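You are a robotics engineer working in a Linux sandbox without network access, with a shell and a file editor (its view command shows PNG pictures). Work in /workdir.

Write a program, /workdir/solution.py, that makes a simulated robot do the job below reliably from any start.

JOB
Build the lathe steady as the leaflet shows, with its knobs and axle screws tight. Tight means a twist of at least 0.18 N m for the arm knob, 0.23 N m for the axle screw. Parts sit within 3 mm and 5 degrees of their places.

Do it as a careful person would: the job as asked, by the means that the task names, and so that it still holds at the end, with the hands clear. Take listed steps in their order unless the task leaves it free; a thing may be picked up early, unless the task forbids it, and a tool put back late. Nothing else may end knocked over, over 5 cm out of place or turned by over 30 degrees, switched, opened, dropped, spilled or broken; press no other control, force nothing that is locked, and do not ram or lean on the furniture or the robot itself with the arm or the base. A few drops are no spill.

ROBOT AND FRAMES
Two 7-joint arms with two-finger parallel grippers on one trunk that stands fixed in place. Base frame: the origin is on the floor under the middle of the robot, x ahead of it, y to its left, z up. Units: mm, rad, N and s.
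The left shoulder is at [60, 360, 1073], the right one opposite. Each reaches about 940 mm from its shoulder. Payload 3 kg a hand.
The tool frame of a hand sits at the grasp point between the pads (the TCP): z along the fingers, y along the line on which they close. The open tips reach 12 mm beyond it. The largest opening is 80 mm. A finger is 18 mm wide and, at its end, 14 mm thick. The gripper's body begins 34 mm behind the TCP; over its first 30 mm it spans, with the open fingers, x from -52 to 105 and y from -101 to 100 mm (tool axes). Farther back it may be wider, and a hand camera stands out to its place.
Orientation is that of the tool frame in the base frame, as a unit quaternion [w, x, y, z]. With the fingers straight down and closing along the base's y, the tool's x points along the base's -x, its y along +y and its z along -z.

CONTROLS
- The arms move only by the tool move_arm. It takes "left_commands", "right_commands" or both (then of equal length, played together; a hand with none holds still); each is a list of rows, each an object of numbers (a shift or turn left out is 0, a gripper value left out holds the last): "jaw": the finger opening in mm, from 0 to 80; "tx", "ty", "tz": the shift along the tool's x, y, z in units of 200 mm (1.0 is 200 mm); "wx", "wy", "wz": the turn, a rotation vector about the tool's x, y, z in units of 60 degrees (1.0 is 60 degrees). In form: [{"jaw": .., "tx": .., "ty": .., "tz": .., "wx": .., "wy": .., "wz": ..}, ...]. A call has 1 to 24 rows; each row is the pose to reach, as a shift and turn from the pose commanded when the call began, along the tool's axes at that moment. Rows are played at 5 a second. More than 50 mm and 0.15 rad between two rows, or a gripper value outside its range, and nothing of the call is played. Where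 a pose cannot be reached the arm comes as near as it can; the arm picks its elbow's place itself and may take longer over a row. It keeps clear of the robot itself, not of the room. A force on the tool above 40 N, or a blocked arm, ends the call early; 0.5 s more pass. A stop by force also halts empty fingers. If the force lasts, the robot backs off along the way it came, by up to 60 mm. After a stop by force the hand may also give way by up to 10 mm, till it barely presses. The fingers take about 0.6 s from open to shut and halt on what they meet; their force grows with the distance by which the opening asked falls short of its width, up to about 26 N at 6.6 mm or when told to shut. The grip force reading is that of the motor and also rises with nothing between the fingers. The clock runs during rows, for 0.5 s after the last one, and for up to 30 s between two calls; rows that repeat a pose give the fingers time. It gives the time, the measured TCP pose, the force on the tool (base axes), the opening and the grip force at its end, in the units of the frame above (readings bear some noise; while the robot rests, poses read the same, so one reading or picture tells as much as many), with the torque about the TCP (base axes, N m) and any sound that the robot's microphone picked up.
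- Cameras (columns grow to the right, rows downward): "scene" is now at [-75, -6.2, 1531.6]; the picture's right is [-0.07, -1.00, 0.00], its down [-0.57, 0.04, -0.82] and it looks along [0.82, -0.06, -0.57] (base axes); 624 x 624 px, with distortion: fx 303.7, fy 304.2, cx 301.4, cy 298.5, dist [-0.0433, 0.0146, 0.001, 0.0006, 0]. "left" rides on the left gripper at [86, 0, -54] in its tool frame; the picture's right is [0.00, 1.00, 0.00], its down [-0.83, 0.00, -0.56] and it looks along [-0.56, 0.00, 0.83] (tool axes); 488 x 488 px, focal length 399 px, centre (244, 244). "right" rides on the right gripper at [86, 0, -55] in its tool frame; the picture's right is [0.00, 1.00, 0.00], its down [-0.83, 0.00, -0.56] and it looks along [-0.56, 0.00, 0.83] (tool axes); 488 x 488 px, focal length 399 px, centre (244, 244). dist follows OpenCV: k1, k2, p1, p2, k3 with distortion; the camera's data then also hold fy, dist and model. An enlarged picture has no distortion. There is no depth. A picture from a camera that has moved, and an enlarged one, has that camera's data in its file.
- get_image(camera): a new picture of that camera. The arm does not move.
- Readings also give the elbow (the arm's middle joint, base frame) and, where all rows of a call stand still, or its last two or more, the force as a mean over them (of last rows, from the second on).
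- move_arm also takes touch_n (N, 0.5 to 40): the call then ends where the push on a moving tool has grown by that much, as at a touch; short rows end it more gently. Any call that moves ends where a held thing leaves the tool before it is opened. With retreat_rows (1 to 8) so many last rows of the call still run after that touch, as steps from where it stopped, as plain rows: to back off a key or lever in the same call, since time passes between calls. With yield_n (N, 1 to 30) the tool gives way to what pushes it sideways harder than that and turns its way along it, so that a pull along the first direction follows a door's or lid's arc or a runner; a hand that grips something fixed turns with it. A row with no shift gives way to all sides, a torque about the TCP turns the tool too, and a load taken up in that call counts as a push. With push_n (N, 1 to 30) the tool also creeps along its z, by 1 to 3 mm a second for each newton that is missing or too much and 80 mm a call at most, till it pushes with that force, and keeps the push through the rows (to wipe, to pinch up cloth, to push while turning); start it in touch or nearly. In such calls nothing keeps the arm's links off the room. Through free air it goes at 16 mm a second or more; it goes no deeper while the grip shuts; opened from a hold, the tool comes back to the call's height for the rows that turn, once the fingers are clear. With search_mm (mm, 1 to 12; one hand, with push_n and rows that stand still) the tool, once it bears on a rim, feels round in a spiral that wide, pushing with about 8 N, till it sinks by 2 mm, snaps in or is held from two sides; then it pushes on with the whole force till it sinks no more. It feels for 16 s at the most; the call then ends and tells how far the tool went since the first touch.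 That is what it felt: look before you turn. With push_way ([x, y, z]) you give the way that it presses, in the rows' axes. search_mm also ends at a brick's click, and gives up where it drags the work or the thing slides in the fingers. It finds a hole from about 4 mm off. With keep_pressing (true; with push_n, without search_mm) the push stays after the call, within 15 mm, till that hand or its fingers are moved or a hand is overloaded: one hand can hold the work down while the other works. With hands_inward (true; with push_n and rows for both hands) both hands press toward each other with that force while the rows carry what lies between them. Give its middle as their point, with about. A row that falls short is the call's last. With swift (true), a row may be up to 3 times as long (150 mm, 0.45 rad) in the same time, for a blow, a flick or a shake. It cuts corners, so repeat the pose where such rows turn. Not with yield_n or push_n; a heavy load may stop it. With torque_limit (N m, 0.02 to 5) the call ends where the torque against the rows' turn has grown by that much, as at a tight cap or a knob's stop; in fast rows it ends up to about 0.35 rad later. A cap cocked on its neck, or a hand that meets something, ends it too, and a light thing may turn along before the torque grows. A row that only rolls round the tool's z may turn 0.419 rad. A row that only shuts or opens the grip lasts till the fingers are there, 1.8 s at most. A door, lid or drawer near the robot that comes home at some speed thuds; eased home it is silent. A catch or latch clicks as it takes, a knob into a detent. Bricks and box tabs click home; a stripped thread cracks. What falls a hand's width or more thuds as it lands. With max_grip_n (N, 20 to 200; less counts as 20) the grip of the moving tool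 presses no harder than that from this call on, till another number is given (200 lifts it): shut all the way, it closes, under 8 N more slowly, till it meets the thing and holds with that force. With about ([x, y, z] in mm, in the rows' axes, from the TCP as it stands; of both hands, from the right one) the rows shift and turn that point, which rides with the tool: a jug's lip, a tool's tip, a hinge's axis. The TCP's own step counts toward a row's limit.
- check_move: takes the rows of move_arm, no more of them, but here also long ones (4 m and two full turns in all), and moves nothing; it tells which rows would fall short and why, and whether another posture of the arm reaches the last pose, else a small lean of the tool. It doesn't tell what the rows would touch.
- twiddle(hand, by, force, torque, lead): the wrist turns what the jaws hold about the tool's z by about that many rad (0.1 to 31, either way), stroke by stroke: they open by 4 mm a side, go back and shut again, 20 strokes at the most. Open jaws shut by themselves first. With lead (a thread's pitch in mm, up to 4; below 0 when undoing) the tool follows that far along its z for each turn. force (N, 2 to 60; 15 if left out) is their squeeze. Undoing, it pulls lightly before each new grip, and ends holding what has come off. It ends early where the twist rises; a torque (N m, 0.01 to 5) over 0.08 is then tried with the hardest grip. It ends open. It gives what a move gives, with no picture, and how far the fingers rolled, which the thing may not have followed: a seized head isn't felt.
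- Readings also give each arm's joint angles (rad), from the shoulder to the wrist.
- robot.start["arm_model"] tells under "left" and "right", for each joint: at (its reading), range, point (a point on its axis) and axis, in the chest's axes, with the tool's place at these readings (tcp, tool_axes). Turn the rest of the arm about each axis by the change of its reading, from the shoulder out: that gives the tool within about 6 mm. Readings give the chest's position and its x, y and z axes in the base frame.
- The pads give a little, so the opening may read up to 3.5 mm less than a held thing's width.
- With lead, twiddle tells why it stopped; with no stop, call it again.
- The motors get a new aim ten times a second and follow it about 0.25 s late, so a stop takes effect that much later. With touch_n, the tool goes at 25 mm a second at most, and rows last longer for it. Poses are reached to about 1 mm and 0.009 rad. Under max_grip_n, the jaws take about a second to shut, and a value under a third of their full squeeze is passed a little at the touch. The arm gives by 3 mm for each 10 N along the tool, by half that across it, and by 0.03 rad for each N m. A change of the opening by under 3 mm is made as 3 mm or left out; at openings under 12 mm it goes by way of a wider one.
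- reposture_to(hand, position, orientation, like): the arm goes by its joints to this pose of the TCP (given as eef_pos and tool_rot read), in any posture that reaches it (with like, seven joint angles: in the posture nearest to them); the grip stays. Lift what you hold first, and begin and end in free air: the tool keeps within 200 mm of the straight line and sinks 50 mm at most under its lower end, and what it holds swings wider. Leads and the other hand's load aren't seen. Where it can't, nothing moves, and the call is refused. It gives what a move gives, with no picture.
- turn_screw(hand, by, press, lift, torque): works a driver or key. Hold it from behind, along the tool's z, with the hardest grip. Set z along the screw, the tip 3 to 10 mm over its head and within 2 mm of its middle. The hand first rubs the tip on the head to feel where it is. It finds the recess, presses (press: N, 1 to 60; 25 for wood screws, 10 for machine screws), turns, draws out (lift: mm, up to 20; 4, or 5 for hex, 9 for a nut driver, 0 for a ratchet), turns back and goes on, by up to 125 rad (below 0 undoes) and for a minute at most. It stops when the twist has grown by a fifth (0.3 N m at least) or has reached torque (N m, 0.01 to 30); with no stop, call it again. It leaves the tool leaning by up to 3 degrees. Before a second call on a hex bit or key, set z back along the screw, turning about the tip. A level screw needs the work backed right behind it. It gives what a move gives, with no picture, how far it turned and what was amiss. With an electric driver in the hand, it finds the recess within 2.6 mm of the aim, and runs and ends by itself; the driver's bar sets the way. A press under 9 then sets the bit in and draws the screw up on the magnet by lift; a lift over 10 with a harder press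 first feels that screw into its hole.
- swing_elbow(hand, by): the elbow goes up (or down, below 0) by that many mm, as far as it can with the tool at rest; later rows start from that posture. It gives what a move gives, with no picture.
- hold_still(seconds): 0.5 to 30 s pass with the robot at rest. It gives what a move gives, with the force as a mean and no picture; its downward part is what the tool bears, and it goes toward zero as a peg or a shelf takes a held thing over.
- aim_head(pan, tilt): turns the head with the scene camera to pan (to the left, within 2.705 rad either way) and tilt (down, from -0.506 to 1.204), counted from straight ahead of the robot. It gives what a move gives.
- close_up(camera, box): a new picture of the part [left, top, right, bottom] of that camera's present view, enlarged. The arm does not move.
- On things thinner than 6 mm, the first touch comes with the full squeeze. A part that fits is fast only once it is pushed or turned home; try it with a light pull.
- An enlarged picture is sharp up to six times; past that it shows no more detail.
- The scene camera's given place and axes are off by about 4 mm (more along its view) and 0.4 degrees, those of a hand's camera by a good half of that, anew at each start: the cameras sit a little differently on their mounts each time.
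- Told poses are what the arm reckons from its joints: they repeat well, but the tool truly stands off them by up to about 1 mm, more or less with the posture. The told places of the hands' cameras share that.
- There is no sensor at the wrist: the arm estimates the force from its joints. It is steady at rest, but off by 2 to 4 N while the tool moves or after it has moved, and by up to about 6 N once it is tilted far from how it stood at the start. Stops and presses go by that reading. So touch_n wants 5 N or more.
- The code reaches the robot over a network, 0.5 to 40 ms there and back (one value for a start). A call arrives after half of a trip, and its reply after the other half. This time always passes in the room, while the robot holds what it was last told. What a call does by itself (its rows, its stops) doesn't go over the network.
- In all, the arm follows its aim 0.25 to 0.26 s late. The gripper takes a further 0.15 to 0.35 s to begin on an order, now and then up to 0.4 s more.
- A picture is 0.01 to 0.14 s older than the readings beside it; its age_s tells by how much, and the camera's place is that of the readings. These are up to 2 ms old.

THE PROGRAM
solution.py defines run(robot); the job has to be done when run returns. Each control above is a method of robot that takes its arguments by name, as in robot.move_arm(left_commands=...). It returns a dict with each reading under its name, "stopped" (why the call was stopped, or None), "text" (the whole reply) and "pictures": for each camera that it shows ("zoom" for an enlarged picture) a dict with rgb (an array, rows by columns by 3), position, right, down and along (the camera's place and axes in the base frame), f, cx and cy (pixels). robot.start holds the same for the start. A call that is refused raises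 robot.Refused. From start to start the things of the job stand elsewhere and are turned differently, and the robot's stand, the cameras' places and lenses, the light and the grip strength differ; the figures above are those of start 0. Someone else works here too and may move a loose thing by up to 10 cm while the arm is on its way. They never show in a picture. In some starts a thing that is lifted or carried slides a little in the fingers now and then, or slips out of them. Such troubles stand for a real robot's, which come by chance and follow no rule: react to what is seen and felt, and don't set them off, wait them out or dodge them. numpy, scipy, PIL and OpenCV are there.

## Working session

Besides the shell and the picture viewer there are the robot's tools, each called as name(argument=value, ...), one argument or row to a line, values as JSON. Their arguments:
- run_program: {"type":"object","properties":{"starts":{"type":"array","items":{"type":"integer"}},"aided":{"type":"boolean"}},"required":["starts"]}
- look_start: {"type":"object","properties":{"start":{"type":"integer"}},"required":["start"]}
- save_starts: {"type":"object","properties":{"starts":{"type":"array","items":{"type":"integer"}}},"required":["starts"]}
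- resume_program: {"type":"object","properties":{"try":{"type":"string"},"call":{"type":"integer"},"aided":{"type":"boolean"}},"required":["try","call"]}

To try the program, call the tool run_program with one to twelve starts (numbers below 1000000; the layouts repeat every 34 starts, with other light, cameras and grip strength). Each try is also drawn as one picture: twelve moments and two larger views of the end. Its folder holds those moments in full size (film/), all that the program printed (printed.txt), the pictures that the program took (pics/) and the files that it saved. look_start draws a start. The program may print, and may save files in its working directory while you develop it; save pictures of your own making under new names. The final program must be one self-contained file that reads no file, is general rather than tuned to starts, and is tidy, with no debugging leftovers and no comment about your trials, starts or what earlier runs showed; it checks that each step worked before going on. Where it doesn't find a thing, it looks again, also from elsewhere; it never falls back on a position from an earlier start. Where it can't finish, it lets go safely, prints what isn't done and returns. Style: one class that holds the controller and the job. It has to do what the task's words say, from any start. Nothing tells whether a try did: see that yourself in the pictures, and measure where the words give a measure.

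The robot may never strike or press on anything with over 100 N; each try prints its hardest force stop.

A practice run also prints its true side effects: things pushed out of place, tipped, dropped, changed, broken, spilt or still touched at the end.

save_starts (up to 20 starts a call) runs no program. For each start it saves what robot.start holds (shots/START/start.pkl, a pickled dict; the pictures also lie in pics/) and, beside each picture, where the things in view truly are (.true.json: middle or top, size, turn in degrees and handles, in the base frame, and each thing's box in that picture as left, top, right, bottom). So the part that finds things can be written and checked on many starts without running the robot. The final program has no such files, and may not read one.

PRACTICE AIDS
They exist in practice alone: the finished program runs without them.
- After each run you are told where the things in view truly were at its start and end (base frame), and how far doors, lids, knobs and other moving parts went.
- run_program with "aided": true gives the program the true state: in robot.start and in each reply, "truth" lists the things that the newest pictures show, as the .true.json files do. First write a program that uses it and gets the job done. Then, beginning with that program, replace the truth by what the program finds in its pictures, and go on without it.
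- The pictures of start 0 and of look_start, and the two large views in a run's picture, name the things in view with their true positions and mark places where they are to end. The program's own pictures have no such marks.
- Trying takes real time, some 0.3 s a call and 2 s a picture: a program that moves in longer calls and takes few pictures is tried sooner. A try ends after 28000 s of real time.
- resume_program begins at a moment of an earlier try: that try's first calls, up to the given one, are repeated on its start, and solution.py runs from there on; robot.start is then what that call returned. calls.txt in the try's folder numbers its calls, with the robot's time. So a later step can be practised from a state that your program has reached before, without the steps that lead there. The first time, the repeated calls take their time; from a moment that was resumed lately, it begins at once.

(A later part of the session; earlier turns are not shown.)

View /workdir/runs/003_start0/film.png

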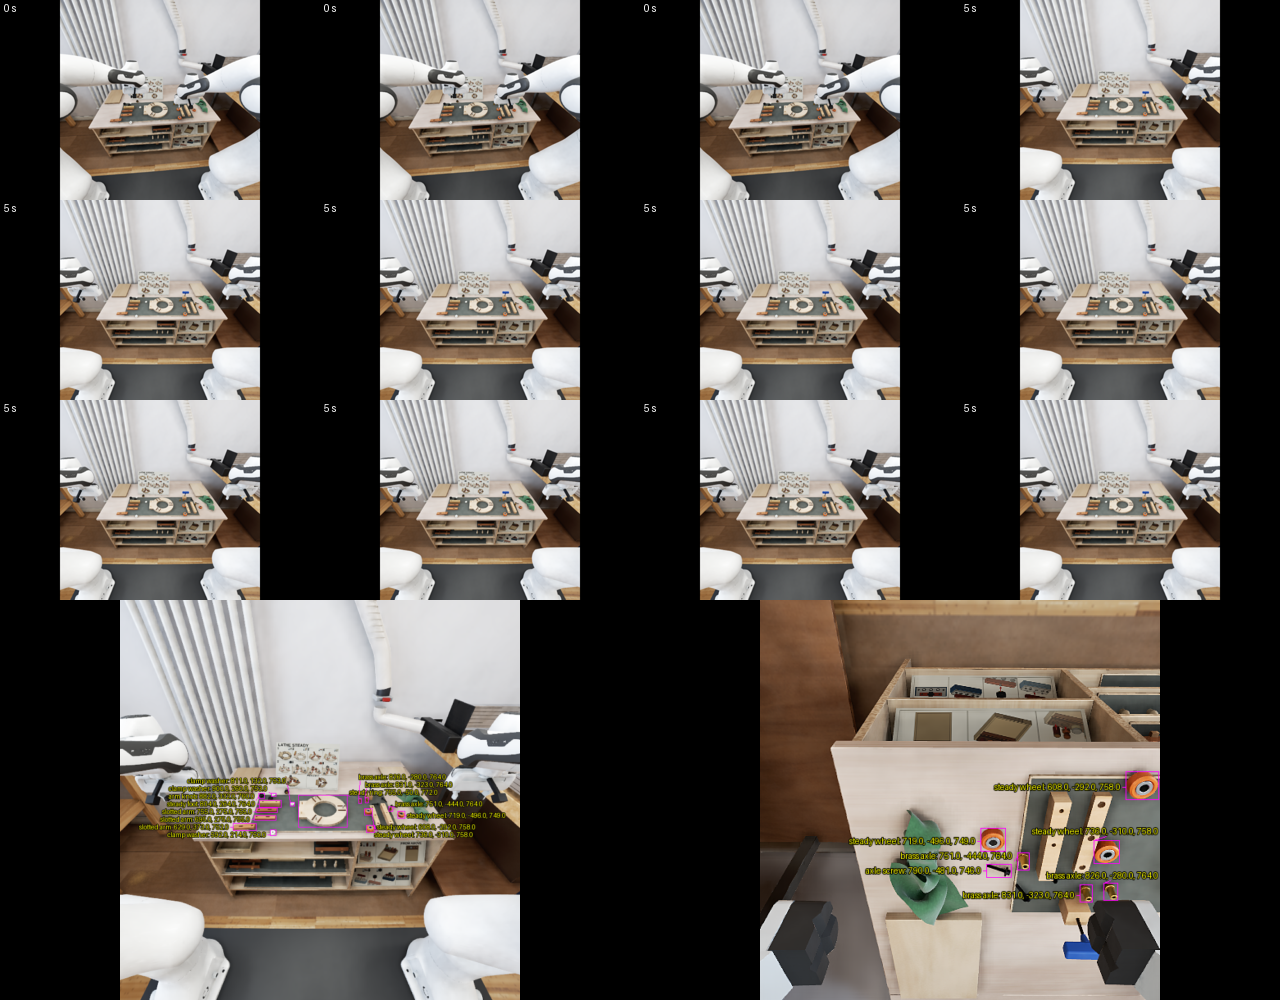

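View /workdir/runs/003_start0/pics/005_zoom.png

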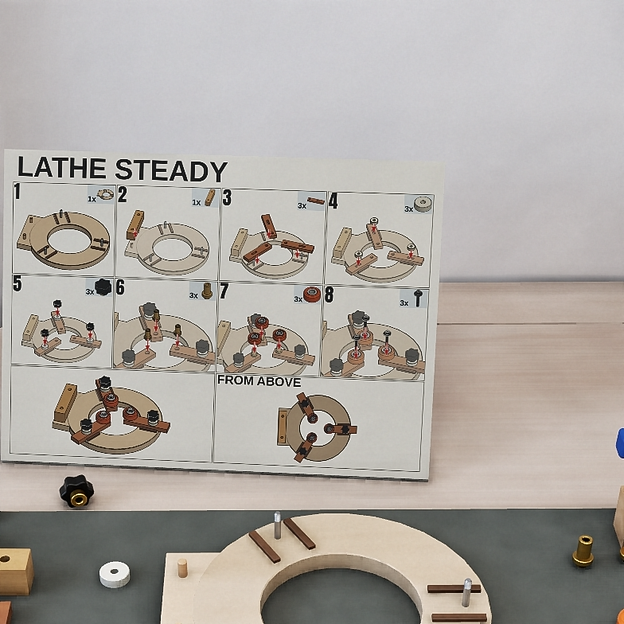

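View /workdir/runs/003_start0/pics/013_zoom.png

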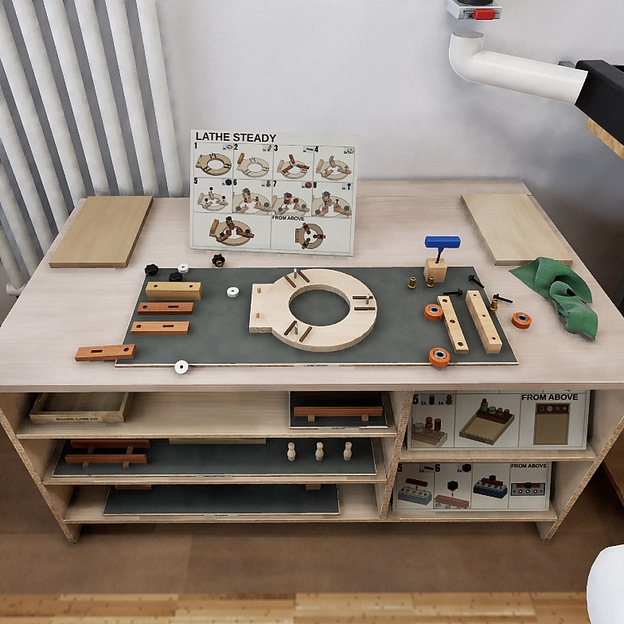

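View /workdir/runs/003_start0/pics/012_zoom.png

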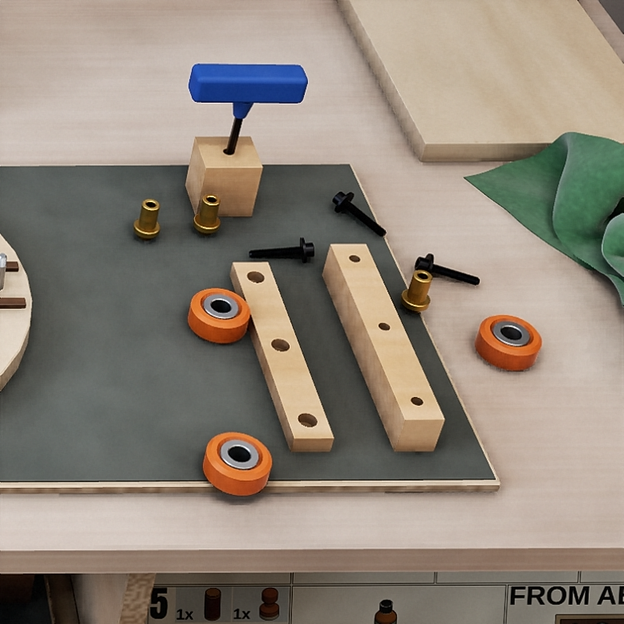

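```bash
cd /workdir; sed -n 150,400p all_truth.txt | grep -v "tilt 0 " | head -120; echo; grep -c . all_truth.txt; grep "steady ring" all_truth.txt
```

```text
--- 9
   axle screw [688.0, -439.0, 755.0] yaw -19.0 tilt 79 [740.0, 770.0] 
--- 10
   axle screw [634.0, -466.0, 750.0] yaw -115.0 tilt 94 [739.0, 761.0] 
   brass axle [776.0, -478.0, 748.0] yaw -177.0 tilt 99 [737.0, 758.0] 
   clamp washer [914.0, 173.0, 751.0] yaw 77.0 tilt 38 [738.0, 764.0] 
   steady wheel [593.0, -271.0, 755.0] yaw -95.0 tilt 27 [738.0, 773.0] 
   steady wheel [827.0, -460.0, 755.0] yaw 72.0 tilt 23 [737.0, 772.0] 
--- 11
   arm knob [823.0, 312.0, 753.0] yaw -12.0 tilt 53 [735.0, 771.0] 
   axle screw [665.0, -435.0, 755.0] yaw -60.0 tilt 79 [740.0, 770.0] 
   clamp washer [595.0, -75.0, 751.0] yaw 113.0 tilt 38 [737.0, 765.0] 
--- 12
   axle screw [723.0, -436.0, 755.0] yaw 28.0 tilt 79 [740.0, 770.0] 
   slotted arm [830.0, 388.0, 751.0] yaw 27.0 tilt 7 [740.0, 761.0] 
--- 13
   axle screw [592.0, -388.0, 750.0] yaw -157.0 tilt 96 [737.0, 763.0] 
   clamp washer [595.0, 21.0, 751.0] yaw 119.0 tilt 39 [736.0, 765.0] 
--- 14
   axle screw [618.0, -377.0, 755.0] yaw 109.0 tilt 79 [740.0, 770.0] 
   brass axle [811.0, -476.0, 748.0] yaw -5.0 tilt 99 [733.0, 762.0] 
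   brass axle [853.0, -482.0, 748.0] yaw -25.0 tilt 99 [734.0, 761.0] 
   clamp washer [597.0, 33.0, 752.0] yaw -18.0 tilt 47 [738.0, 766.0] 
   slotted arm [626.0, 357.0, 754.0] yaw 79.0 tilt 8 [740.0, 768.0] 
--- 15
   axle screw [663.0, -433.0, 755.0] yaw -167.0 tilt 79 [740.0, 770.0] 
   brass axle [571.0, -362.0, 748.0] yaw -62.0 tilt 99 [734.0, 761.0] 
   brass axle [710.0, -484.0, 748.0] yaw -153.0 tilt 99 [734.0, 761.0] 
   clamp washer [592.0, -54.0, 750.0] yaw 97.0 tilt 28 [739.0, 760.0] 
   slotted arm [601.0, 367.0, 753.0] yaw 111.0 tilt 7 [740.0, 766.0] 
   steady wheel [797.0, -458.0, 755.0] yaw 53.0 tilt 25 [736.0, 774.0] 
--- 16
   axle screw [855.0, -459.0, 750.0] yaw -107.0 tilt 96 [739.0, 762.0] 
   clamp washer [592.0, 292.0, 750.0] yaw 5.0 tilt 27 [739.0, 760.0] 
   steady wheel [645.0, -463.0, 754.0] yaw -142.0 tilt 20 [737.0, 771.0] 
--- 17
   axle screw [816.0, -455.0, 755.0] yaw -125.0 tilt 79 [740.0, 770.0] 
   clamp washer [593.0, -94.0, 750.0] yaw 69.0 tilt 29 [738.0, 762.0] 
   clamp washer [595.0, 71.0, 751.0] yaw 59.0 tilt 38 [736.0, 765.0] 
--- 18
   axle screw [620.0, -283.0, 755.0] yaw 178.0 tilt 79 [740.0, 770.0] 
   clamp washer [919.0, 194.0, 749.0] yaw 180.0 tilt 26 [740.0, 759.0] 
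   steady wheel [813.0, -459.0, 755.0] yaw 106.0 tilt 25 [737.0, 773.0] 
--- 19
   axle screw [718.0, -300.0, 755.0] yaw 15.0 tilt 79 [740.0, 770.0] 
   clamp washer [596.0, 286.0, 751.0] yaw -117.0 tilt 44 [736.0, 767.0] 

340
   steady ring [755.0, -50.0, 772.0] yaw -90.0 tilt 0 [749.0, 795.0] 
   steady ring [755.0, -50.0, 772.0] yaw -90.0 tilt 0 [749.0, 795.0] 
   steady ring [755.0, -50.0, 772.0] yaw -90.0 tilt 0 [749.0, 795.0] 
   steady ring [755.0, -50.0, 772.0] yaw -90.0 tilt 0 [749.0, 795.0] 
   steady ring [755.0, -150.0, 772.0] yaw -90.0 tilt 0 [749.0, 795.0] 
   steady ring [762.0, -55.0, 772.0] yaw -90.0 tilt 0 [749.0, 795.0] 
   steady ring [755.0, -50.0, 772.0] yaw -90.0 tilt 0 [749.0, 795.0] 
   steady ring [755.0, -50.0, 772.0] yaw -90.0 tilt 0 [749.0, 795.0] 
   steady ring [755.0, -50.0, 772.0] yaw -90.0 tilt 0 [749.0, 795.0] 
   steady ring [755.0, -50.0, 772.0] yaw -90.0 tilt 0 [749.0, 795.0] 
   steady ring [755.0, -50.0, 772.0] yaw -90.0 tilt 0 [749.0, 795.0] 
   steady ring [755.0, -101.0, 772.0] yaw -90.0 tilt 0 [749.0, 795.0] 
   steady ring [755.0, -51.0, 772.0] yaw -90.0 tilt 0 [749.0, 795.0] 
   steady ring [755.0, -50.0, 772.0] yaw -90.0 tilt 0 [749.0, 795.0] 
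   steady ring [755.0, -50.0, 772.0] yaw -90.0 tilt 0 [749.0, 795.0] 
   steady ring [755.0, -50.0, 772.0] yaw -90.0 tilt 0 [749.0, 795.0] 
   steady ring [755.0, -50.0, 772.0] yaw -90.0 tilt 0 [749.0, 795.0] 
   steady ring [755.0, -100.0, 772.0] yaw -90.0 tilt 0 [749.0, 795.0] 
   steady ring [755.0, -50.0, 772.0] yaw -90.0 tilt 0 [749.0, 795.0] 
   steady ring [755.0, -50.0, 772.0] yaw -90.0 tilt 0 [749.0, 795.0] 
```

```bash
cd /workdir; cat > solution.py <<'E'
import numpy as np, json
from scipy.spatial.transform import Rotation as Rot
def R_of(q): return Rot.from_quat([q[1],q[2],q[3],q[0]]).as_matrix()
def q_of(R):
    x,y,z,w=Rot.from_matrix(R).as_quat(); return [w,x,y,z]
DOWN=np.diag([-1.,1,-1])
def ori(yaw=0,pitch=0):
    return Rot.from_euler('z',yaw,degrees=True).as_matrix()@Rot.from_euler('y',pitch,degrees=True).as_matrix()@DOWN
CAM=np.array([86,0,-54.]); AL=np.array([-0.5616,0,0.8274])
def run(robot):
    def look(hand,P,dist,R):
        pos=np.array(P)-R@AL*dist-R@CAM
        try:
            r=robot.reposture_to(hand=hand,position=pos.tolist(),orientation=q_of(R))
        except robot.Refused as e:
            print('refused',P,e); return None
        print(P,pos.round(),r[hand+'_eef_pos'],r[hand+'_joint angles'],r['stopped'])
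        r=robot.get_image(camera=hand)
        return r['pictures'][hand]
    r=robot.reposture_to(hand='right',position=[450,-550,1100],orientation=[0,0,1,0])
    p=look('left',[1020,90,840],380,ori(0,-20))
    for box in [[60,80,244,264],[244,80,428,264],[60,200,244,384],[244,200,428,384]]:
        robot.close_up(camera='left',box=box)
    p=look('left',[755,-50,760],380,ori(0,34))
    robot.close_up(camera='left',box=[80,40,408,368])
    p=look('left',[850,270,750],300,ori(0,10))
    robot.close_up(camera='left',box=[80,40,408,368])
    p=look('left',[740,290,750],300,ori(0,34))
    robot.close_up(camera='left',box=[80,40,408,368])
    p=look('right',[800,-380,750],330,ori(0,34))
    robot.close_up(camera='right',box=[80,40,408,368])
    p=look('right',[850,-380,780],300,ori(0,0))
    robot.close_up(camera='right',box=[80,40,408,368])
E
```

```text
(no output)
```

run_program(
  starts=[0],
  aided=true,
)

```text
start 0: the program ran to its end; ended at 7 s after 19 calls; force stops 0; side effects: none; picture: runs/004_start0/film.png
truly, at the start (base frame, mm): steady ring middle [755.0, -50.0, 772.0], turned -90.0 degrees; steady foot middle [804.0, 264.0, 764.0], turned 89.0 degrees; slotted arm middle [629.0, 373.0, 752.0], turned 88.0 degrees; clamp washer middle [592.0, 214.0, 750.0], turned 93.0 degrees; brass axle middle [751.0, -444.0, 764.0], turned -178.0 degrees; steady wheel middle [608.0, -292.0, 758.0], turned 27.0 degrees; slotted arm middle [695.0, 275.0, 755.0], turned -90.0 degrees; clamp washer middle [900.0, 260.0, 753.0], turned -52.0 degrees; brass axle middle [831.0, -323.0, 764.0], turned 82.0 degrees; steady wheel middle [719.0, -496.0, 749.0], turned 165.0 degrees; slotted arm middle [755.0, 275.0, 755.0], turned -90.0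 degrees; clamp washer middle [811.0, 132.0, 753.0], turned -50.0 degrees; brass axle middle [826.0, -280.0, 764.0], turned -69.0 degrees; steady wheel middle [736.0, -310.0, 758.0], turned -134.0 degrees; arm knob middle [882.0, 332.0, 760.0], turned -11.0 degrees; axle screw middle [790.0, -481.0, 746.0], turned 155.0 degrees
truly, at the end (base frame, mm): steady ring middle [755.0, -50.0, 772.0], turned -90.0 degrees; steady foot middle [804.0, 264.0, 764.0], turned 89.0 degrees; slotted arm middle [629.0, 373.0, 752.0], turned 88.0 degrees; clamp washer middle [592.0, 214.0, 750.0], turned 93.0 degrees; brass axle middle [751.0, -444.0, 764.0], turned -178.0 degrees; steady wheel middle [608.0, -292.0, 758.0], turned 27.0 degrees; slotted arm middle [695.0, 275.0, 755.0], turned -90.0 degrees; clamp washer middle [900.0, 260.0, 753.0], turned -52.0 degrees; brass axle middle [831.0, -323.0, 764.0], turned 82.0 degrees; steady wheel middle [719.0, -496.0, 749.0], turned 165.0 degrees; slotted arm middle [755.0, 275.0, 755.0], turned -90.0 degrees; clamp washer middle [811.0, 132.0, 753.0], turned -50.0 degrees; brass axle middle [826.0, -280.0, 764.0], turned -69.0 degrees; steady wheel middle [736.0, -310.0, 758.0], turned -134.0 degrees; arm knob middle [882.0, 332.0, 760.0], turned -11.0 degrees; axle screw middle [790.0, -481.0, 746.0], turned 155.0 degrees
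[1020, 90, 840] [ 811.   90. 1041.] [811.2, 90.0, 1041.2] [0.466, 0.672, -0.143, 1.272, -0.044, 0.874, 0.394] None
refused [755, -50, 760] it found no way there; nothing moved
[850, 270, 750] [802. 270. 956.] [802.2, 269.6, 956.6] [0.161, 0.942, -0.087, 0.885, 0.087, 1.489, 0.084] None
refused [740, 290, 750] it found no way there; nothing moved
refused [800, -380, 750] it found no way there; nothing moved
[850, -380, 780] [ 768. -380.  974.] [767.7, -379.8, 974.0] [-0.037, 0.583, 0.014, 1.484, -0.014, 1.073, -0.019] None
```

```bash
cd /workdir; ls runs/004_start0/pics/*.png; cat > mont.py <<'E'
import sys
from PIL import Image, ImageDraw
out=sys.argv[1]; cols=int(sys.argv[2]); fs=sys.argv[3:]
ims=[Image.open(f).convert('RGB') for f in fs]
w=max(i.width for i in ims); h=max(i.height for i in ims)
rows=(len(ims)+cols-1)//cols
M=Image.new('RGB',(w*cols,h*rows))
for k,i in enumerate(ims):
    M.paste(i,((k%cols)*w,(k//cols)*h)); ImageDraw.Draw(M).text(((k%cols)*w+3,(k//cols)*h+3),fs[k].split('/')[-1],fill=(255,0,255))
M.save(out)
E
cd runs/004_start0/pics; python3 /workdir/mont.py /workdir/pics/m.png 2 004_zoom.png 005_zoom.png 006_zoom.png 007_zoom.png; ls
```

```text
runs/004_start0/pics/000_left.png
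runs/004_start0/pics/000_right.png
runs/004_start0/pics/000_scene.png
runs/004_start0/pics/003_left.png
runs/004_start0/pics/004_zoom.png
runs/004_start0/pics/005_zoom.png
runs/004_start0/pics/006_zoom.png
runs/004_start0/pics/007_zoom.png
runs/004_start0/pics/009_zoom.png
runs/004_start0/pics/011_left.png
runs/004_start0/pics/012_zoom.png
runs/004_start0/pics/014_zoom.png
runs/004_start0/pics/016_zoom.png
runs/004_start0/pics/019_right.png
runs/004_start0/pics/020_zoom.png
000_left.json
000_left.png
000_right.json
000_right.png
000_scene.json
000_scene.png
003_left.json
003_left.png
004_zoom.json
004_zoom.png
005_zoom.json
005_zoom.png
006_zoom.json
006_zoom.png
007_zoom.json
007_zoom.png
009_zoom.json
009_zoom.png
011_left.json
011_left.png
012_zoom.json
012_zoom.png
014_zoom.json
014_zoom.png
016_zoom.json
016_zoom.png
019_right.json
019_right.png
020_zoom.json
020_zoom.png
```

View /workdir/pics/m.png

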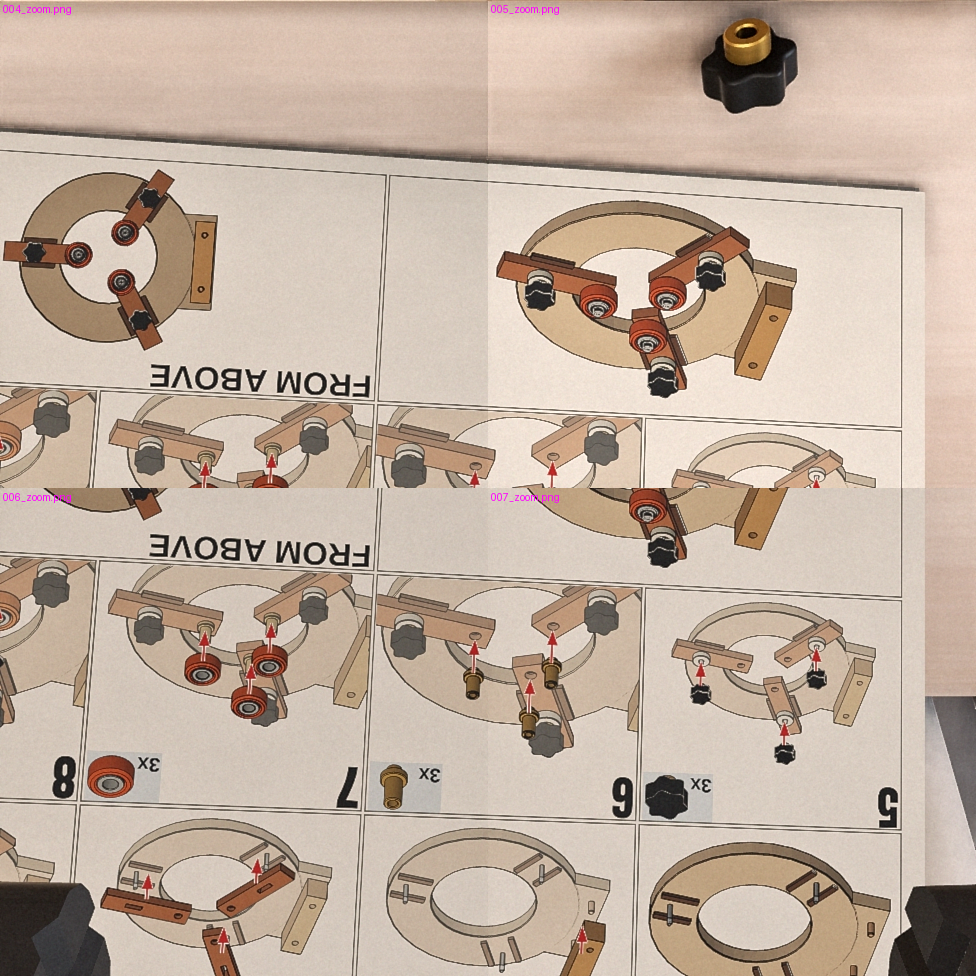

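```bash
cd /workdir/runs/004_start0/pics; python3 /workdir/mont.py /workdir/pics/m.png 2 011_left.png 012_zoom.png 019_right.png 020_zoom.png; cat /workdir/all_truth.txt | grep knob
```

```text
   arm knob [882.0, 332.0, 760.0] yaw -11.0 tilt 0 [749.0, 771.0] 
   arm knob [872.0, 277.0, 760.0] yaw -20.0 tilt 0 [749.0, 771.0] 
   arm knob [808.0, 174.0, 760.0] yaw 146.0 tilt 0 [749.0, 771.0] 
   arm knob [862.0, 313.0, 760.0] yaw 35.0 tilt 0 [749.0, 771.0] 
   arm knob [846.0, 286.0, 751.0] yaw -4.0 tilt 0 [740.0, 762.0] 
   arm knob [775.0, 240.0, 760.0] yaw 167.0 tilt 0 [749.0, 771.0] 
   arm knob [751.0, 282.0, 760.0] yaw -94.0 tilt 0 [749.0, 771.0] 
   arm knob [748.0, 340.0, 760.0] yaw 100.0 tilt 0 [749.0, 771.0] 
   arm knob [841.0, 237.0, 760.0] yaw 34.0 tilt 0 [749.0, 771.0] 
   arm knob [868.0, 332.0, 760.0] yaw 3.0 tilt 0 [749.0, 771.0] 
   arm knob [873.0, 341.0, 760.0] yaw -99.0 tilt 0 [749.0, 771.0] 
   arm knob [823.0, 312.0, 753.0] yaw -12.0 tilt 53 [735.0, 771.0] 
   arm knob [756.0, 267.0, 760.0] yaw -142.0 tilt 0 [749.0, 771.0] 
   arm knob [877.0, 310.0, 760.0] yaw -90.0 tilt 0 [749.0, 771.0] 
   arm knob [825.0, 372.0, 751.0] yaw 144.0 tilt 0 [740.0, 762.0] 
   arm knob [642.0, 188.0, 760.0] yaw 79.0 tilt 0 [749.0, 771.0] 
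   arm knob [860.0, 277.0, 760.0] yaw -89.0 tilt 0 [749.0, 771.0] 
   arm knob [815.0, 337.0, 751.0] yaw -144.0 tilt 0 [740.0, 762.0] 
   arm knob [873.0, 347.0, 751.0] yaw 166.0 tilt 0 [740.0, 762.0] 
   arm knob [618.0, 382.0, 751.0] yaw -62.0 tilt 0 [740.0, 762.0] 
   arm knob [745.0, 251.0, 760.0] yaw 54.0 tilt 0 [749.0, 771.0] 
```

View /workdir/pics/m.png

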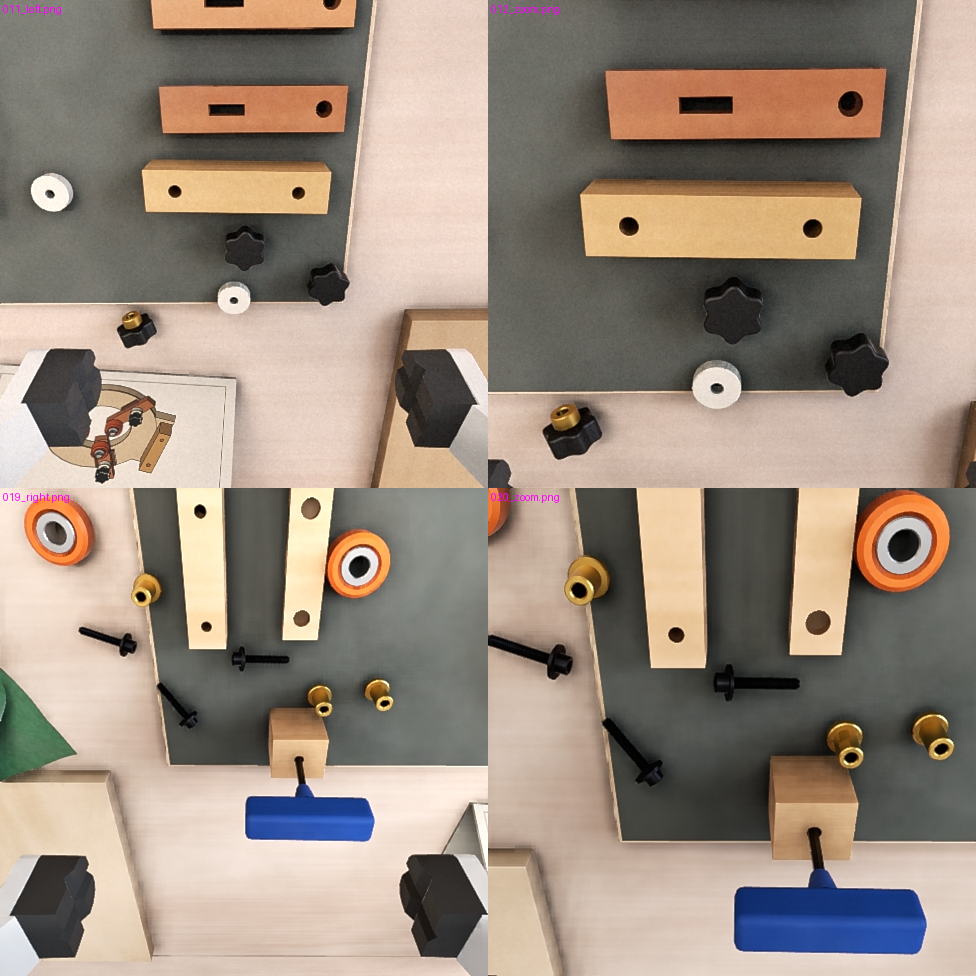

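```bash
cd /workdir; cat > kin.py <<'E'
import numpy as np, pickle
from scipy.spatial.transform import Rotation as Rot
S=pickle.load(open('/workdir/shots/0/start.pkl','rb'))
CH=np.array([0,0,1072.9])
def rot(a,t):
    K=np.array([[0,-a[2],a[1]],[a[2],0,-a[0]],[-a[1],a[0],0]]); return np.eye(3)+np.sin(t)*K+(1-np.cos(t))*K@K
class Arm:
    def __init__(s,m):
        s.at=np.array(m['at']); s.rng=np.array(m['range']); s.pt=np.array(m['point'])+CH; s.ax=np.array(m['axis']); s.ax/=np.linalg.norm(s.ax,axis=1)[:,None]
        s.tcp=np.array(m['tcp'])+CH; s.R=np.array(m['tool_axes']).T
    def fk(s,q):
        R=np.eye(3); t=np.zeros(3); P=[];A=[]
        for i in range(7):
            P.append(R@s.pt[i]+t); A.append(R@s.ax[i])
            Ri=rot(s.ax[i],q[i]-s.at[i]); t=t+R@(s.pt[i]-Ri@s.pt[i]); R=R@Ri
        return R@s.tcp+t,R@s.R,np.array(P),np.array(A)
    def ik(s,p,R,q0,n=80):
        q=np.array(q0,float)
        for _ in range(n):
            x,Rx,P,A=s.fk(q)
            e=np.r_[(p-x)/300,Rot.from_matrix(R@Rx.T).as_rotvec()]
            if np.abs(e).max()<1e-3: return q,True
            J=np.vstack([np.cross(A,x-P).T/300,A.T])
            dq=J.T@np.linalg.solve(J@J.T+1e-3*np.eye(6),e)
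            dq*=min(1,0.4/np.abs(dq).max())
            q=np.clip(q+dq,s.rng[:,0]+0.03,s.rng[:,1]-0.03)
        return q,False
ARM={h:Arm(S['arm_model'][h]) for h in ('left','right')}
DOWN=np.diag([-1.,1,-1])
def ori(yaw=0,pitch=0):
    return Rot.from_euler('z',yaw,degrees=True).as_matrix()@Rot.from_euler('y',pitch,degrees=True).as_matrix()@DOWN
if __name__=='__main__':
    for h in ARM:
        a=ARM[h]
        print(h,a.fk(np.zeros(7))[:3])
    for h in ARM:
      a=ARM[h]
      for z in (760,900,1000):
        print(h,'z',z,'max x for y')
        out=[]
        for y in range(-600,601,100):
            best=0
            q=a.at.copy()
            for x in range(500,1000,10):
                ang=np.degrees(np.arctan2(y-(360 if h=='left' else -360),x-60))
                q2,ok=a.ik(np.array([x,y,z]),ori(ang),q)
                if ok: best=x;q=q2
            out.append((y,best))
        print(out)
E
python3 kin.py
cat > solution.py <<'E'
import numpy as np, json
from scipy.spatial.transform import Rotation as Rot
def R_of(q): return Rot.from_quat([q[1],q[2],q[3],q[0]]).as_matrix()
def q_of(R):
    x,y,z,w=Rot.from_matrix(R).as_quat(); return [w,x,y,z]
DOWN=np.diag([-1.,1,-1])
def ori(yaw=0,pitch=0):
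    return Rot.from_euler('z',yaw,degrees=True).as_matrix()@Rot.from_euler('y',pitch,degrees=True).as_matrix()@DOWN
CAM=np.array([86,0,-54.]); AL=np.array([-0.5616,0,0.8274])
def run(robot):
    def go(hand,pos,R):
        try:
            r=robot.reposture_to(hand=hand,position=list(map(float,pos)),orientation=q_of(R))
            print(hand,pos,r[hand+'_eef_pos'],r[hand+'_joint angles'],r['stopped'])
        except robot.Refused as e:
            print('refused',pos,e)
    go('left',[450,480,1100],ori())
    go('right',[450,-550,1100],ori())
    robot.aim_head(pan=0,tilt=0.1)
    def zoom(P,h):
        r=robot.get_image(camera='scene'); p=r['pictures']['scene']
        d=np.array(P)-p['position']; z=d@p['along']
        u,v=p['cx']+p['f']*(d@p['right'])/z, p['cy']+p['f']*(d@p['down'])/z
        robot.close_up(camera='scene',box=[int(u-h),int(v-h),int(u+h),int(v+h)])
    for yaw in (-90,90,0,-45):
        go('left',[600,0,1400],ori(yaw))
        zoom([600,0,1480],75)
E
```

```text
left (array([ -28.07129251,  359.9946457 , 1979.93166117]), array([[ 1.00000800e+00,  1.33866113e-04,  2.96492249e-05],
       [-1.33685582e-04,  1.00000961e+00, -1.44803188e-05],
       [-2.24513613e-05,  1.40764661e-05,  1.00000162e+00]]), array([[  60.        ,  360.        , 1072.9       ],
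       [  60.        ,  360.        , 1072.9       ],
       [  59.99717974,  360.01289032, 1388.94066167],
       [ 142.43175952,  360.00549784, 1388.9415637 ],
       [  59.93085235,  360.05444208, 1772.95232907],
       [  59.93085235,  360.05444208, 1772.95232907],
       [ -28.08433469,  360.01605489, 1879.93146431]]))
right (array([ -28.09686166, -360.02337802, 1979.9413088 ]), array([[ 1.00000001e+00,  1.44871273e-04, -9.68327493e-05],
       [-1.44915277e-04,  1.00000001e+00, -4.13788490e-05],
       [ 9.68067505e-05,  4.13728764e-05,  1.00000003e+00]]), array([[  60.        , -360.        , 1072.9       ],
       [  60.        , -360.        , 1072.9       ],
       [  59.96448845, -359.96956995, 1388.87994843],
       [ 142.46041992, -359.95777182, 1388.91389025],
       [  59.88950374, -360.06680333, 1772.9697741 ],
       [  59.88950374, -360.06680333, 1772.9697741 ],
       [ -28.06718328, -360.03924503, 1879.94131446]]))
left z 760 max x for y
[(-600, 0), (-500, 0), (-400, 0), (-300, 510), (-200, 630), (-100, 710), (0, 770), (100, 810), (200, 840), (300, 850), (400, 850), (500, 840), (600, 820)]
left z 900 max x for y
[(-600, 0), (-500, 0), (-400, 0), (-300, 520), (-200, 640), (-100, 720), (0, 780), (100, 820), (200, 850), (300, 860), (400, 860), (500, 850), (600, 830)]
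left z 1000 max x for y
[(-600, 0), (-500, 0), (-400, 0), (-300, 500), (-200, 620), (-100, 700), (0, 760), (100, 810), (200, 830), (300, 850), (400, 850), (500, 840), (600, 810)]
right z 760 max x for y
[(-600, 820), (-500, 840), (-400, 850), (-300, 850), (-200, 840), (-100, 810), (0, 770), (100, 710), (200, 630), (300, 510), (400, 0), (500, 0), (600, 0)]
right z 900 max x for y
[(-600, 830), (-500, 850), (-400, 860), (-300, 860), (-200, 850), (-100, 820), (0, 780), (100, 720), (200, 640), (300, 520), (400, 0), (500, 0), (600, 0)]
right z 1000 max x for y
[(-600, 810), (-500, 840), (-400, 850), (-300, 850), (-200, 830), (-100, 810), (0, 760), (100, 700), (200, 620), (300, 500), (400, 0), (500, 0), (600, 0)]
```

run_program(
  starts=[0],
)

```text
start 0: the program ran to its end; ended at 5 s after 15 calls; force stops 0; side effects: none; picture: runs/005_start0/film.png
truly, at the start (base frame, mm): steady ring middle [755.0, -50.0, 772.0], turned -90.0 degrees; steady foot middle [804.0, 264.0, 764.0], turned 89.0 degrees; slotted arm middle [629.0, 373.0, 752.0], turned 88.0 degrees; clamp washer middle [592.0, 214.0, 750.0], turned 93.0 degrees; brass axle middle [751.0, -444.0, 764.0], turned -178.0 degrees; steady wheel middle [608.0, -292.0, 758.0], turned 27.0 degrees; slotted arm middle [695.0, 275.0, 755.0], turned -90.0 degrees; clamp washer middle [900.0, 260.0, 753.0], turned -52.0 degrees; brass axle middle [831.0, -323.0, 764.0], turned 82.0 degrees; steady wheel middle [719.0, -496.0, 749.0], turned 165.0 degrees; slotted arm middle [755.0, 275.0, 755.0], turned -90.0 degrees; clamp washer middle [811.0, 132.0, 753.0], turned -50.0 degrees; brass axle middle [826.0, -280.0, 764.0], turned -69.0 degrees; steady wheel middle [736.0, -310.0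, 758.0], turned -134.0 degrees; arm knob middle [882.0, 332.0, 760.0], turned -11.0 degrees; axle screw middle [790.0, -481.0, 746.0], turned 155.0 degrees
truly, at the end (base frame, mm): steady ring middle [755.0, -50.0, 772.0], turned -90.0 degrees; steady foot middle [804.0, 264.0, 764.0], turned 89.0 degrees; slotted arm middle [629.0, 373.0, 752.0], turned 88.0 degrees; clamp washer middle [592.0, 214.0, 750.0], turned 93.0 degrees; brass axle middle [751.0, -444.0, 764.0], turned -178.0 degrees; steady wheel middle [608.0, -292.0, 758.0], turned 27.0 degrees; slotted arm middle [695.0, 275.0, 755.0], turned -90.0 degrees; clamp washer middle [900.0, 260.0, 753.0], turned -52.0 degrees; brass axle middle [831.0, -323.0, 764.0], turned 82.0 degrees; steady wheel middle [719.0, -496.0, 749.0], turned 165.0 degrees; slotted arm middle [755.0, 275.0, 755.0], turned -90.0 degrees; clamp washer middle [811.0, 132.0, 753.0], turned -50.0 degrees; brass axle middle [826.0, -280.0, 764.0], turned -69.0 degrees; steady wheel middle [736.0, -310.0, 758.0], turned -134.0 degrees; arm knob middle [882.0, 332.0, 760.0], turned -11.0 degrees; axle screw middle [790.0, -481.0, 746.0], turned 155.0 degrees
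left [450, 480, 1100] [449.6, 479.4, 1100.3] [0.115, -0.487, -0.372, 2.45, -0.187, 1.154, -0.141] None
right [450, -550, 1100] [449.0, -550.3, 1099.9] [-0.066, -0.398, -0.354, 2.386, -0.145, 1.131, -0.337] None
refused [600, 0, 1400] it found no way there; nothing moved
refused [600, 0, 1400] it found no way there; nothing moved
refused [600, 0, 1400] it found no way there; nothing moved
refused [600, 0, 1400] it found no way there; nothing moved
```

```bash
cd /workdir; cat > solution.py <<'E'
import numpy as np, json
from scipy.spatial.transform import Rotation as Rot
def R_of(q): return Rot.from_quat([q[1],q[2],q[3],q[0]]).as_matrix()
def q_of(R):
    x,y,z,w=Rot.from_matrix(R).as_quat(); return [w,x,y,z]
DOWN=np.diag([-1.,1,-1])
def ori(yaw=0,pitch=0):
    return Rot.from_euler('z',yaw,degrees=True).as_matrix()@Rot.from_euler('y',pitch,degrees=True).as_matrix()@DOWN
CAM=np.array([86,0,-54.]); AL=np.array([-0.5616,0,0.8274])
def run(robot):
    def go(hand,pos,R):
        try:
            r=robot.reposture_to(hand=hand,position=list(map(float,pos)),orientation=q_of(R))
            print(hand,pos,r[hand+'_eef_pos'],r[hand+'_tool_rot'],r[hand+'_joint angles'],r['stopped'])
        except robot.Refused as e:
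            print('refused',pos,e)
    go('left',[450,480,1100],ori())
    go('right',[450,-550,1100],ori())
    robot.aim_head(pan=0,tilt=0.5)
    def zoom(P,h):
        r=robot.get_image(camera='scene'); p=r['pictures']['scene']
        d=np.array(P)-p['position']; z=d@p['along']
        u,v=p['cx']+p['f']*(d@p['right'])/z, p['cy']+p['f']*(d@p['down'])/z
        robot.close_up(camera='scene',box=[int(u-h),int(v-h),int(u+h),int(v+h)])
    P=np.array([560,-60,1150.])
    C=np.array([-75,0,1531.6])
    v=(P-C)/np.linalg.norm(P-C)
    z=np.array([0,-1,0.]); z-=v*(z@v); z/=np.linalg.norm(z)
    for y in (v,-v,np.cross(z,v),-np.cross(z,v)):
        R=np.c_[np.cross(y,z),y,z]
        go('left',P,R)
        zoom(P-z*70,60)
E
```

```text
(no output)
```

run_program(
  starts=[0],
  aided=true,
)

```text
start 0: the program ran to its end; ended at 26 s after 15 calls; force stops 0; side effects: none; picture: runs/006_start0/film.png
truly, at the start (base frame, mm): steady ring middle [755.0, -50.0, 772.0], turned -90.0 degrees; steady foot middle [804.0, 264.0, 764.0], turned 89.0 degrees; slotted arm middle [629.0, 373.0, 752.0], turned 88.0 degrees; clamp washer middle [592.0, 214.0, 750.0], turned 93.0 degrees; brass axle middle [751.0, -444.0, 764.0], turned -178.0 degrees; steady wheel middle [608.0, -292.0, 758.0], turned 27.0 degrees; slotted arm middle [695.0, 275.0, 755.0], turned -90.0 degrees; clamp washer middle [900.0, 260.0, 753.0], turned -52.0 degrees; brass axle middle [831.0, -323.0, 764.0], turned 82.0 degrees; steady wheel middle [719.0, -496.0, 749.0], turned 165.0 degrees; slotted arm middle [755.0, 275.0, 755.0], turned -90.0 degrees; clamp washer middle [811.0, 132.0, 753.0], turned -50.0 degrees; brass axle middle [826.0, -280.0, 764.0], turned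 -69.0 degrees; steady wheel middle [736.0, -310.0, 758.0], turned -134.0 degrees; arm knob middle [882.0, 332.0, 760.0], turned -11.0 degrees; axle screw middle [790.0, -481.0, 746.0], turned 155.0 degrees
truly, at the end (base frame, mm): steady ring middle [755.0, -50.0, 772.0], turned -90.0 degrees; steady foot middle [804.0, 264.0, 764.0], turned 89.0 degrees; slotted arm middle [629.0, 373.0, 752.0], turned 88.0 degrees; clamp washer middle [592.0, 214.0, 750.0], turned 93.0 degrees; brass axle middle [751.0, -444.0, 764.0], turned -178.0 degrees; steady wheel middle [608.0, -292.0, 758.0], turned 27.0 degrees; slotted arm middle [695.0, 275.0, 755.0], turned -90.0 degrees; clamp washer middle [900.0, 260.0, 753.0], turned -52.0 degrees; brass axle middle [831.0, -323.0, 764.0], turned 82.0 degrees; steady wheel middle [719.0, -496.0, 749.0], turned 165.0 degrees; slotted arm middle [755.0, 275.0, 755.0], turned -90.0 degrees; clamp washer middle [811.0, 132.0, 753.0], turned -50.0 degrees; brass axle middle [826.0, -280.0, 764.0], turned -69.0 degrees; steady wheel middle [736.0, -310.0, 758.0], turned -134.0 degrees; arm knob middle [882.0, 332.0, 760.0], turned -11.0 degrees; axle screw middle [790.0, -481.0, 746.0], turned 155.0 degrees
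left [450, 480, 1100] [449.6, 479.4, 1100.3] [0.0, 0.001, 1.0, 0.0] [0.115, -0.487, -0.372, 2.45, -0.187, 1.154, -0.141] None
right [450, -550, 1100] [449.0, -550.3, 1099.9] [0.003, -0.002, 1.0, 0.001] [-0.066, -0.398, -0.354, 2.386, -0.145, 1.131, -0.337] None
left [ 560.  -60. 1150.] [559.7, -59.7, 1150.2] [-0.333, -0.363, -0.59, 0.64] [0.065, 0.199, 0.394, 2.042, 1.784, 1.253, -1.744] None
left [ 560.  -60. 1150.] [560.5, -60.0, 1149.4] [0.641, 0.589, -0.361, 0.335] [0.337, 0.187, 0.101, 2.047, 1.826, 1.3, 1.401] None
left [ 560.  -60. 1150.] [560.3, -59.6, 1149.6] [0.688, 0.674, 0.163, -0.216] [0.672, 0.188, -0.257, 2.051, 1.859, 1.347, -3.293] None
left [ 560.  -60. 1150.] [560.2, -59.8, 1149.7] [0.217, 0.162, -0.673, 0.688] [0.295, 0.187, 0.147, 2.047, 1.817, 1.292, -0.166] None
```

```bash
cd /workdir; cat > cam.py <<'E'
import numpy as np, json, cv2
from PIL import Image
def load(f):
    p=json.load(open(f[:-4]+'.json')); p={k:(np.array(v) if isinstance(v,list) else v) for k,v in p.items()}
    p['rgb']=np.array(Image.open(f).convert('RGB')); return p
def proj(p,P):
    d=np.asarray(P,float)-p['position']; z=d@p['along']
    return np.stack([p['cx']+p['f']*(d@p['right'])/z, p['cy']+p['f']*(d@p['down'])/z],-1)
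def back(p,uv,z):
    uv=np.asarray(uv,float)
    d=p['along']+((uv[...,0]-p['cx'])/p['f'])[...,None]*p['right']+((uv[...,1]-p['cy'])/p['f'])[...,None]*p['down']
    return p['position']+d*((z-p['position'][2])/d[...,2])[...,None]
E
python3 -c "
from cam import *
from scipy.spatial.transform import Rotation as Rot
import glob
fs=sorted(glob.glob('runs/006_start0/pics/*zoom.png'))
qs=[[-0.333, -0.363, -0.59, 0.64],[0.641, 0.589, -0.361, 0.335],[0.688, 0.674, 0.163, -0.216],[0.217, 0.162, -0.673, 0.688]]
ims=[]
for k in (0,2):
    p=load(fs[k]);q=qs[k];R=Rot.from_quat(q[1:]+q[:1]).as_matrix()
    im=p['rgb'].copy(); P=np.array([560,-60,1150.])
    ax=R[:,0] if k<2 else R[:,1]
    for a in range(-120,121,20):
        for b in range(-200,21,20):
            u=proj(p,P+ax*a+R[:,2]*b); cv2.circle(im,tuple(u.round().astype(int)),2 if a and b else 3,(255,0,0) if a and b else (0,0,255),-1)
    ims.append(im)
Image.fromarray(np.hstack(ims)).save('pics/m.png')
"
```

```text
(no output)
```

View /workdir/pics/m.png

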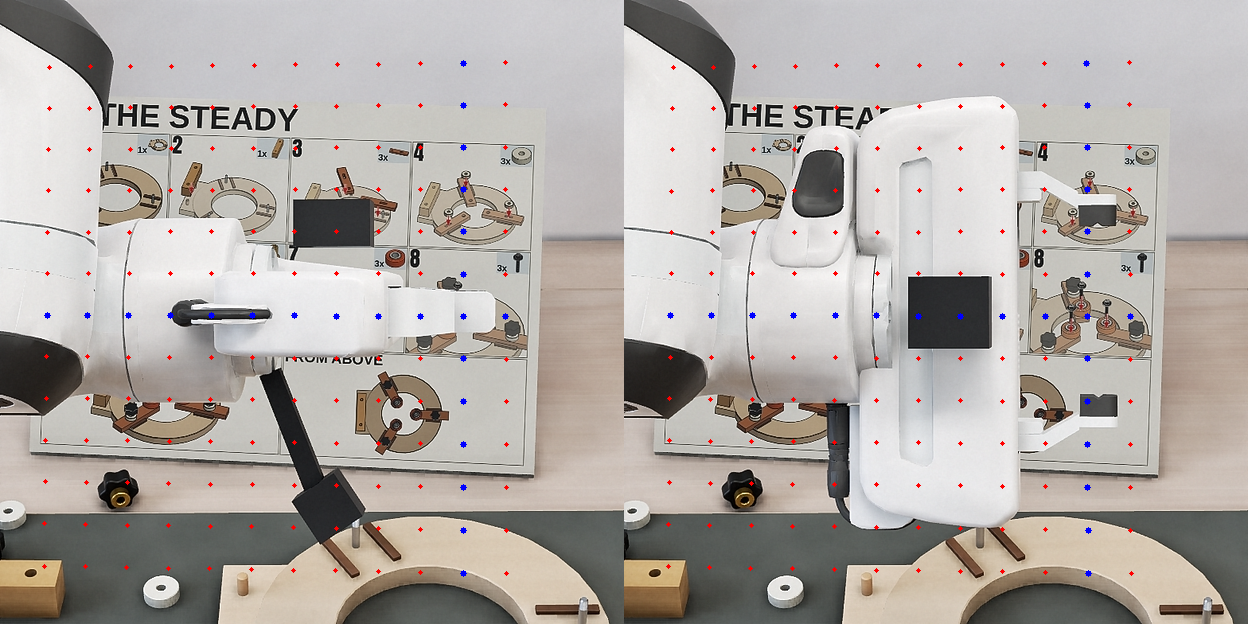

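```bash
cd /workdir
cat > solution.py <<'E'
import numpy as np, json
from scipy.spatial.transform import Rotation as Rot
def R_of(q): return Rot.from_quat([q[1],q[2],q[3],q[0]]).as_matrix()
def q_of(R):
    x,y,z,w=Rot.from_matrix(R).as_quat(); return [w,x,y,z]
DOWN=np.diag([-1.,1,-1])
def rz(a): return Rot.from_euler('z',a,degrees=True).as_matrix()
def ry(a): return Rot.from_euler('y',a,degrees=True).as_matrix()
CAM=np.array([86,0,-54.]); AL=np.array([-0.5616,0,0.8274])
def run(robot):
    def go(hand,pos,R):
        try:
            r=robot.reposture_to(hand=hand,position=list(map(float,pos)),orientation=q_of(R))
            print(hand,np.round(pos),r[hand+'_eef_pos'],r[hand+'_joint angles'],r['stopped'],r['t'])
        except robot.Refused as e:
            print('refused',pos,e)
    def view(hand,C,az):
        R=rz(az)@ry(-34.2)@rz(180)@DOWN
        go(hand,np.array(C)-R@CAM,R)
        r=robot.get_image(camera=hand)
        robot.close_up(camera=hand,box=[84,20,404,340])
    view('right',[700,-460,1200],0)
    view('left',[700,270,1200],0)
    robot.aim_head(pan=0,tilt=0.7)
    view('right',[700,-280,1200],10)
    view('right',[700,-460,1200],0)
    view('left',[700,-30,1200],-25)
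E
```

```text
(no output)
```

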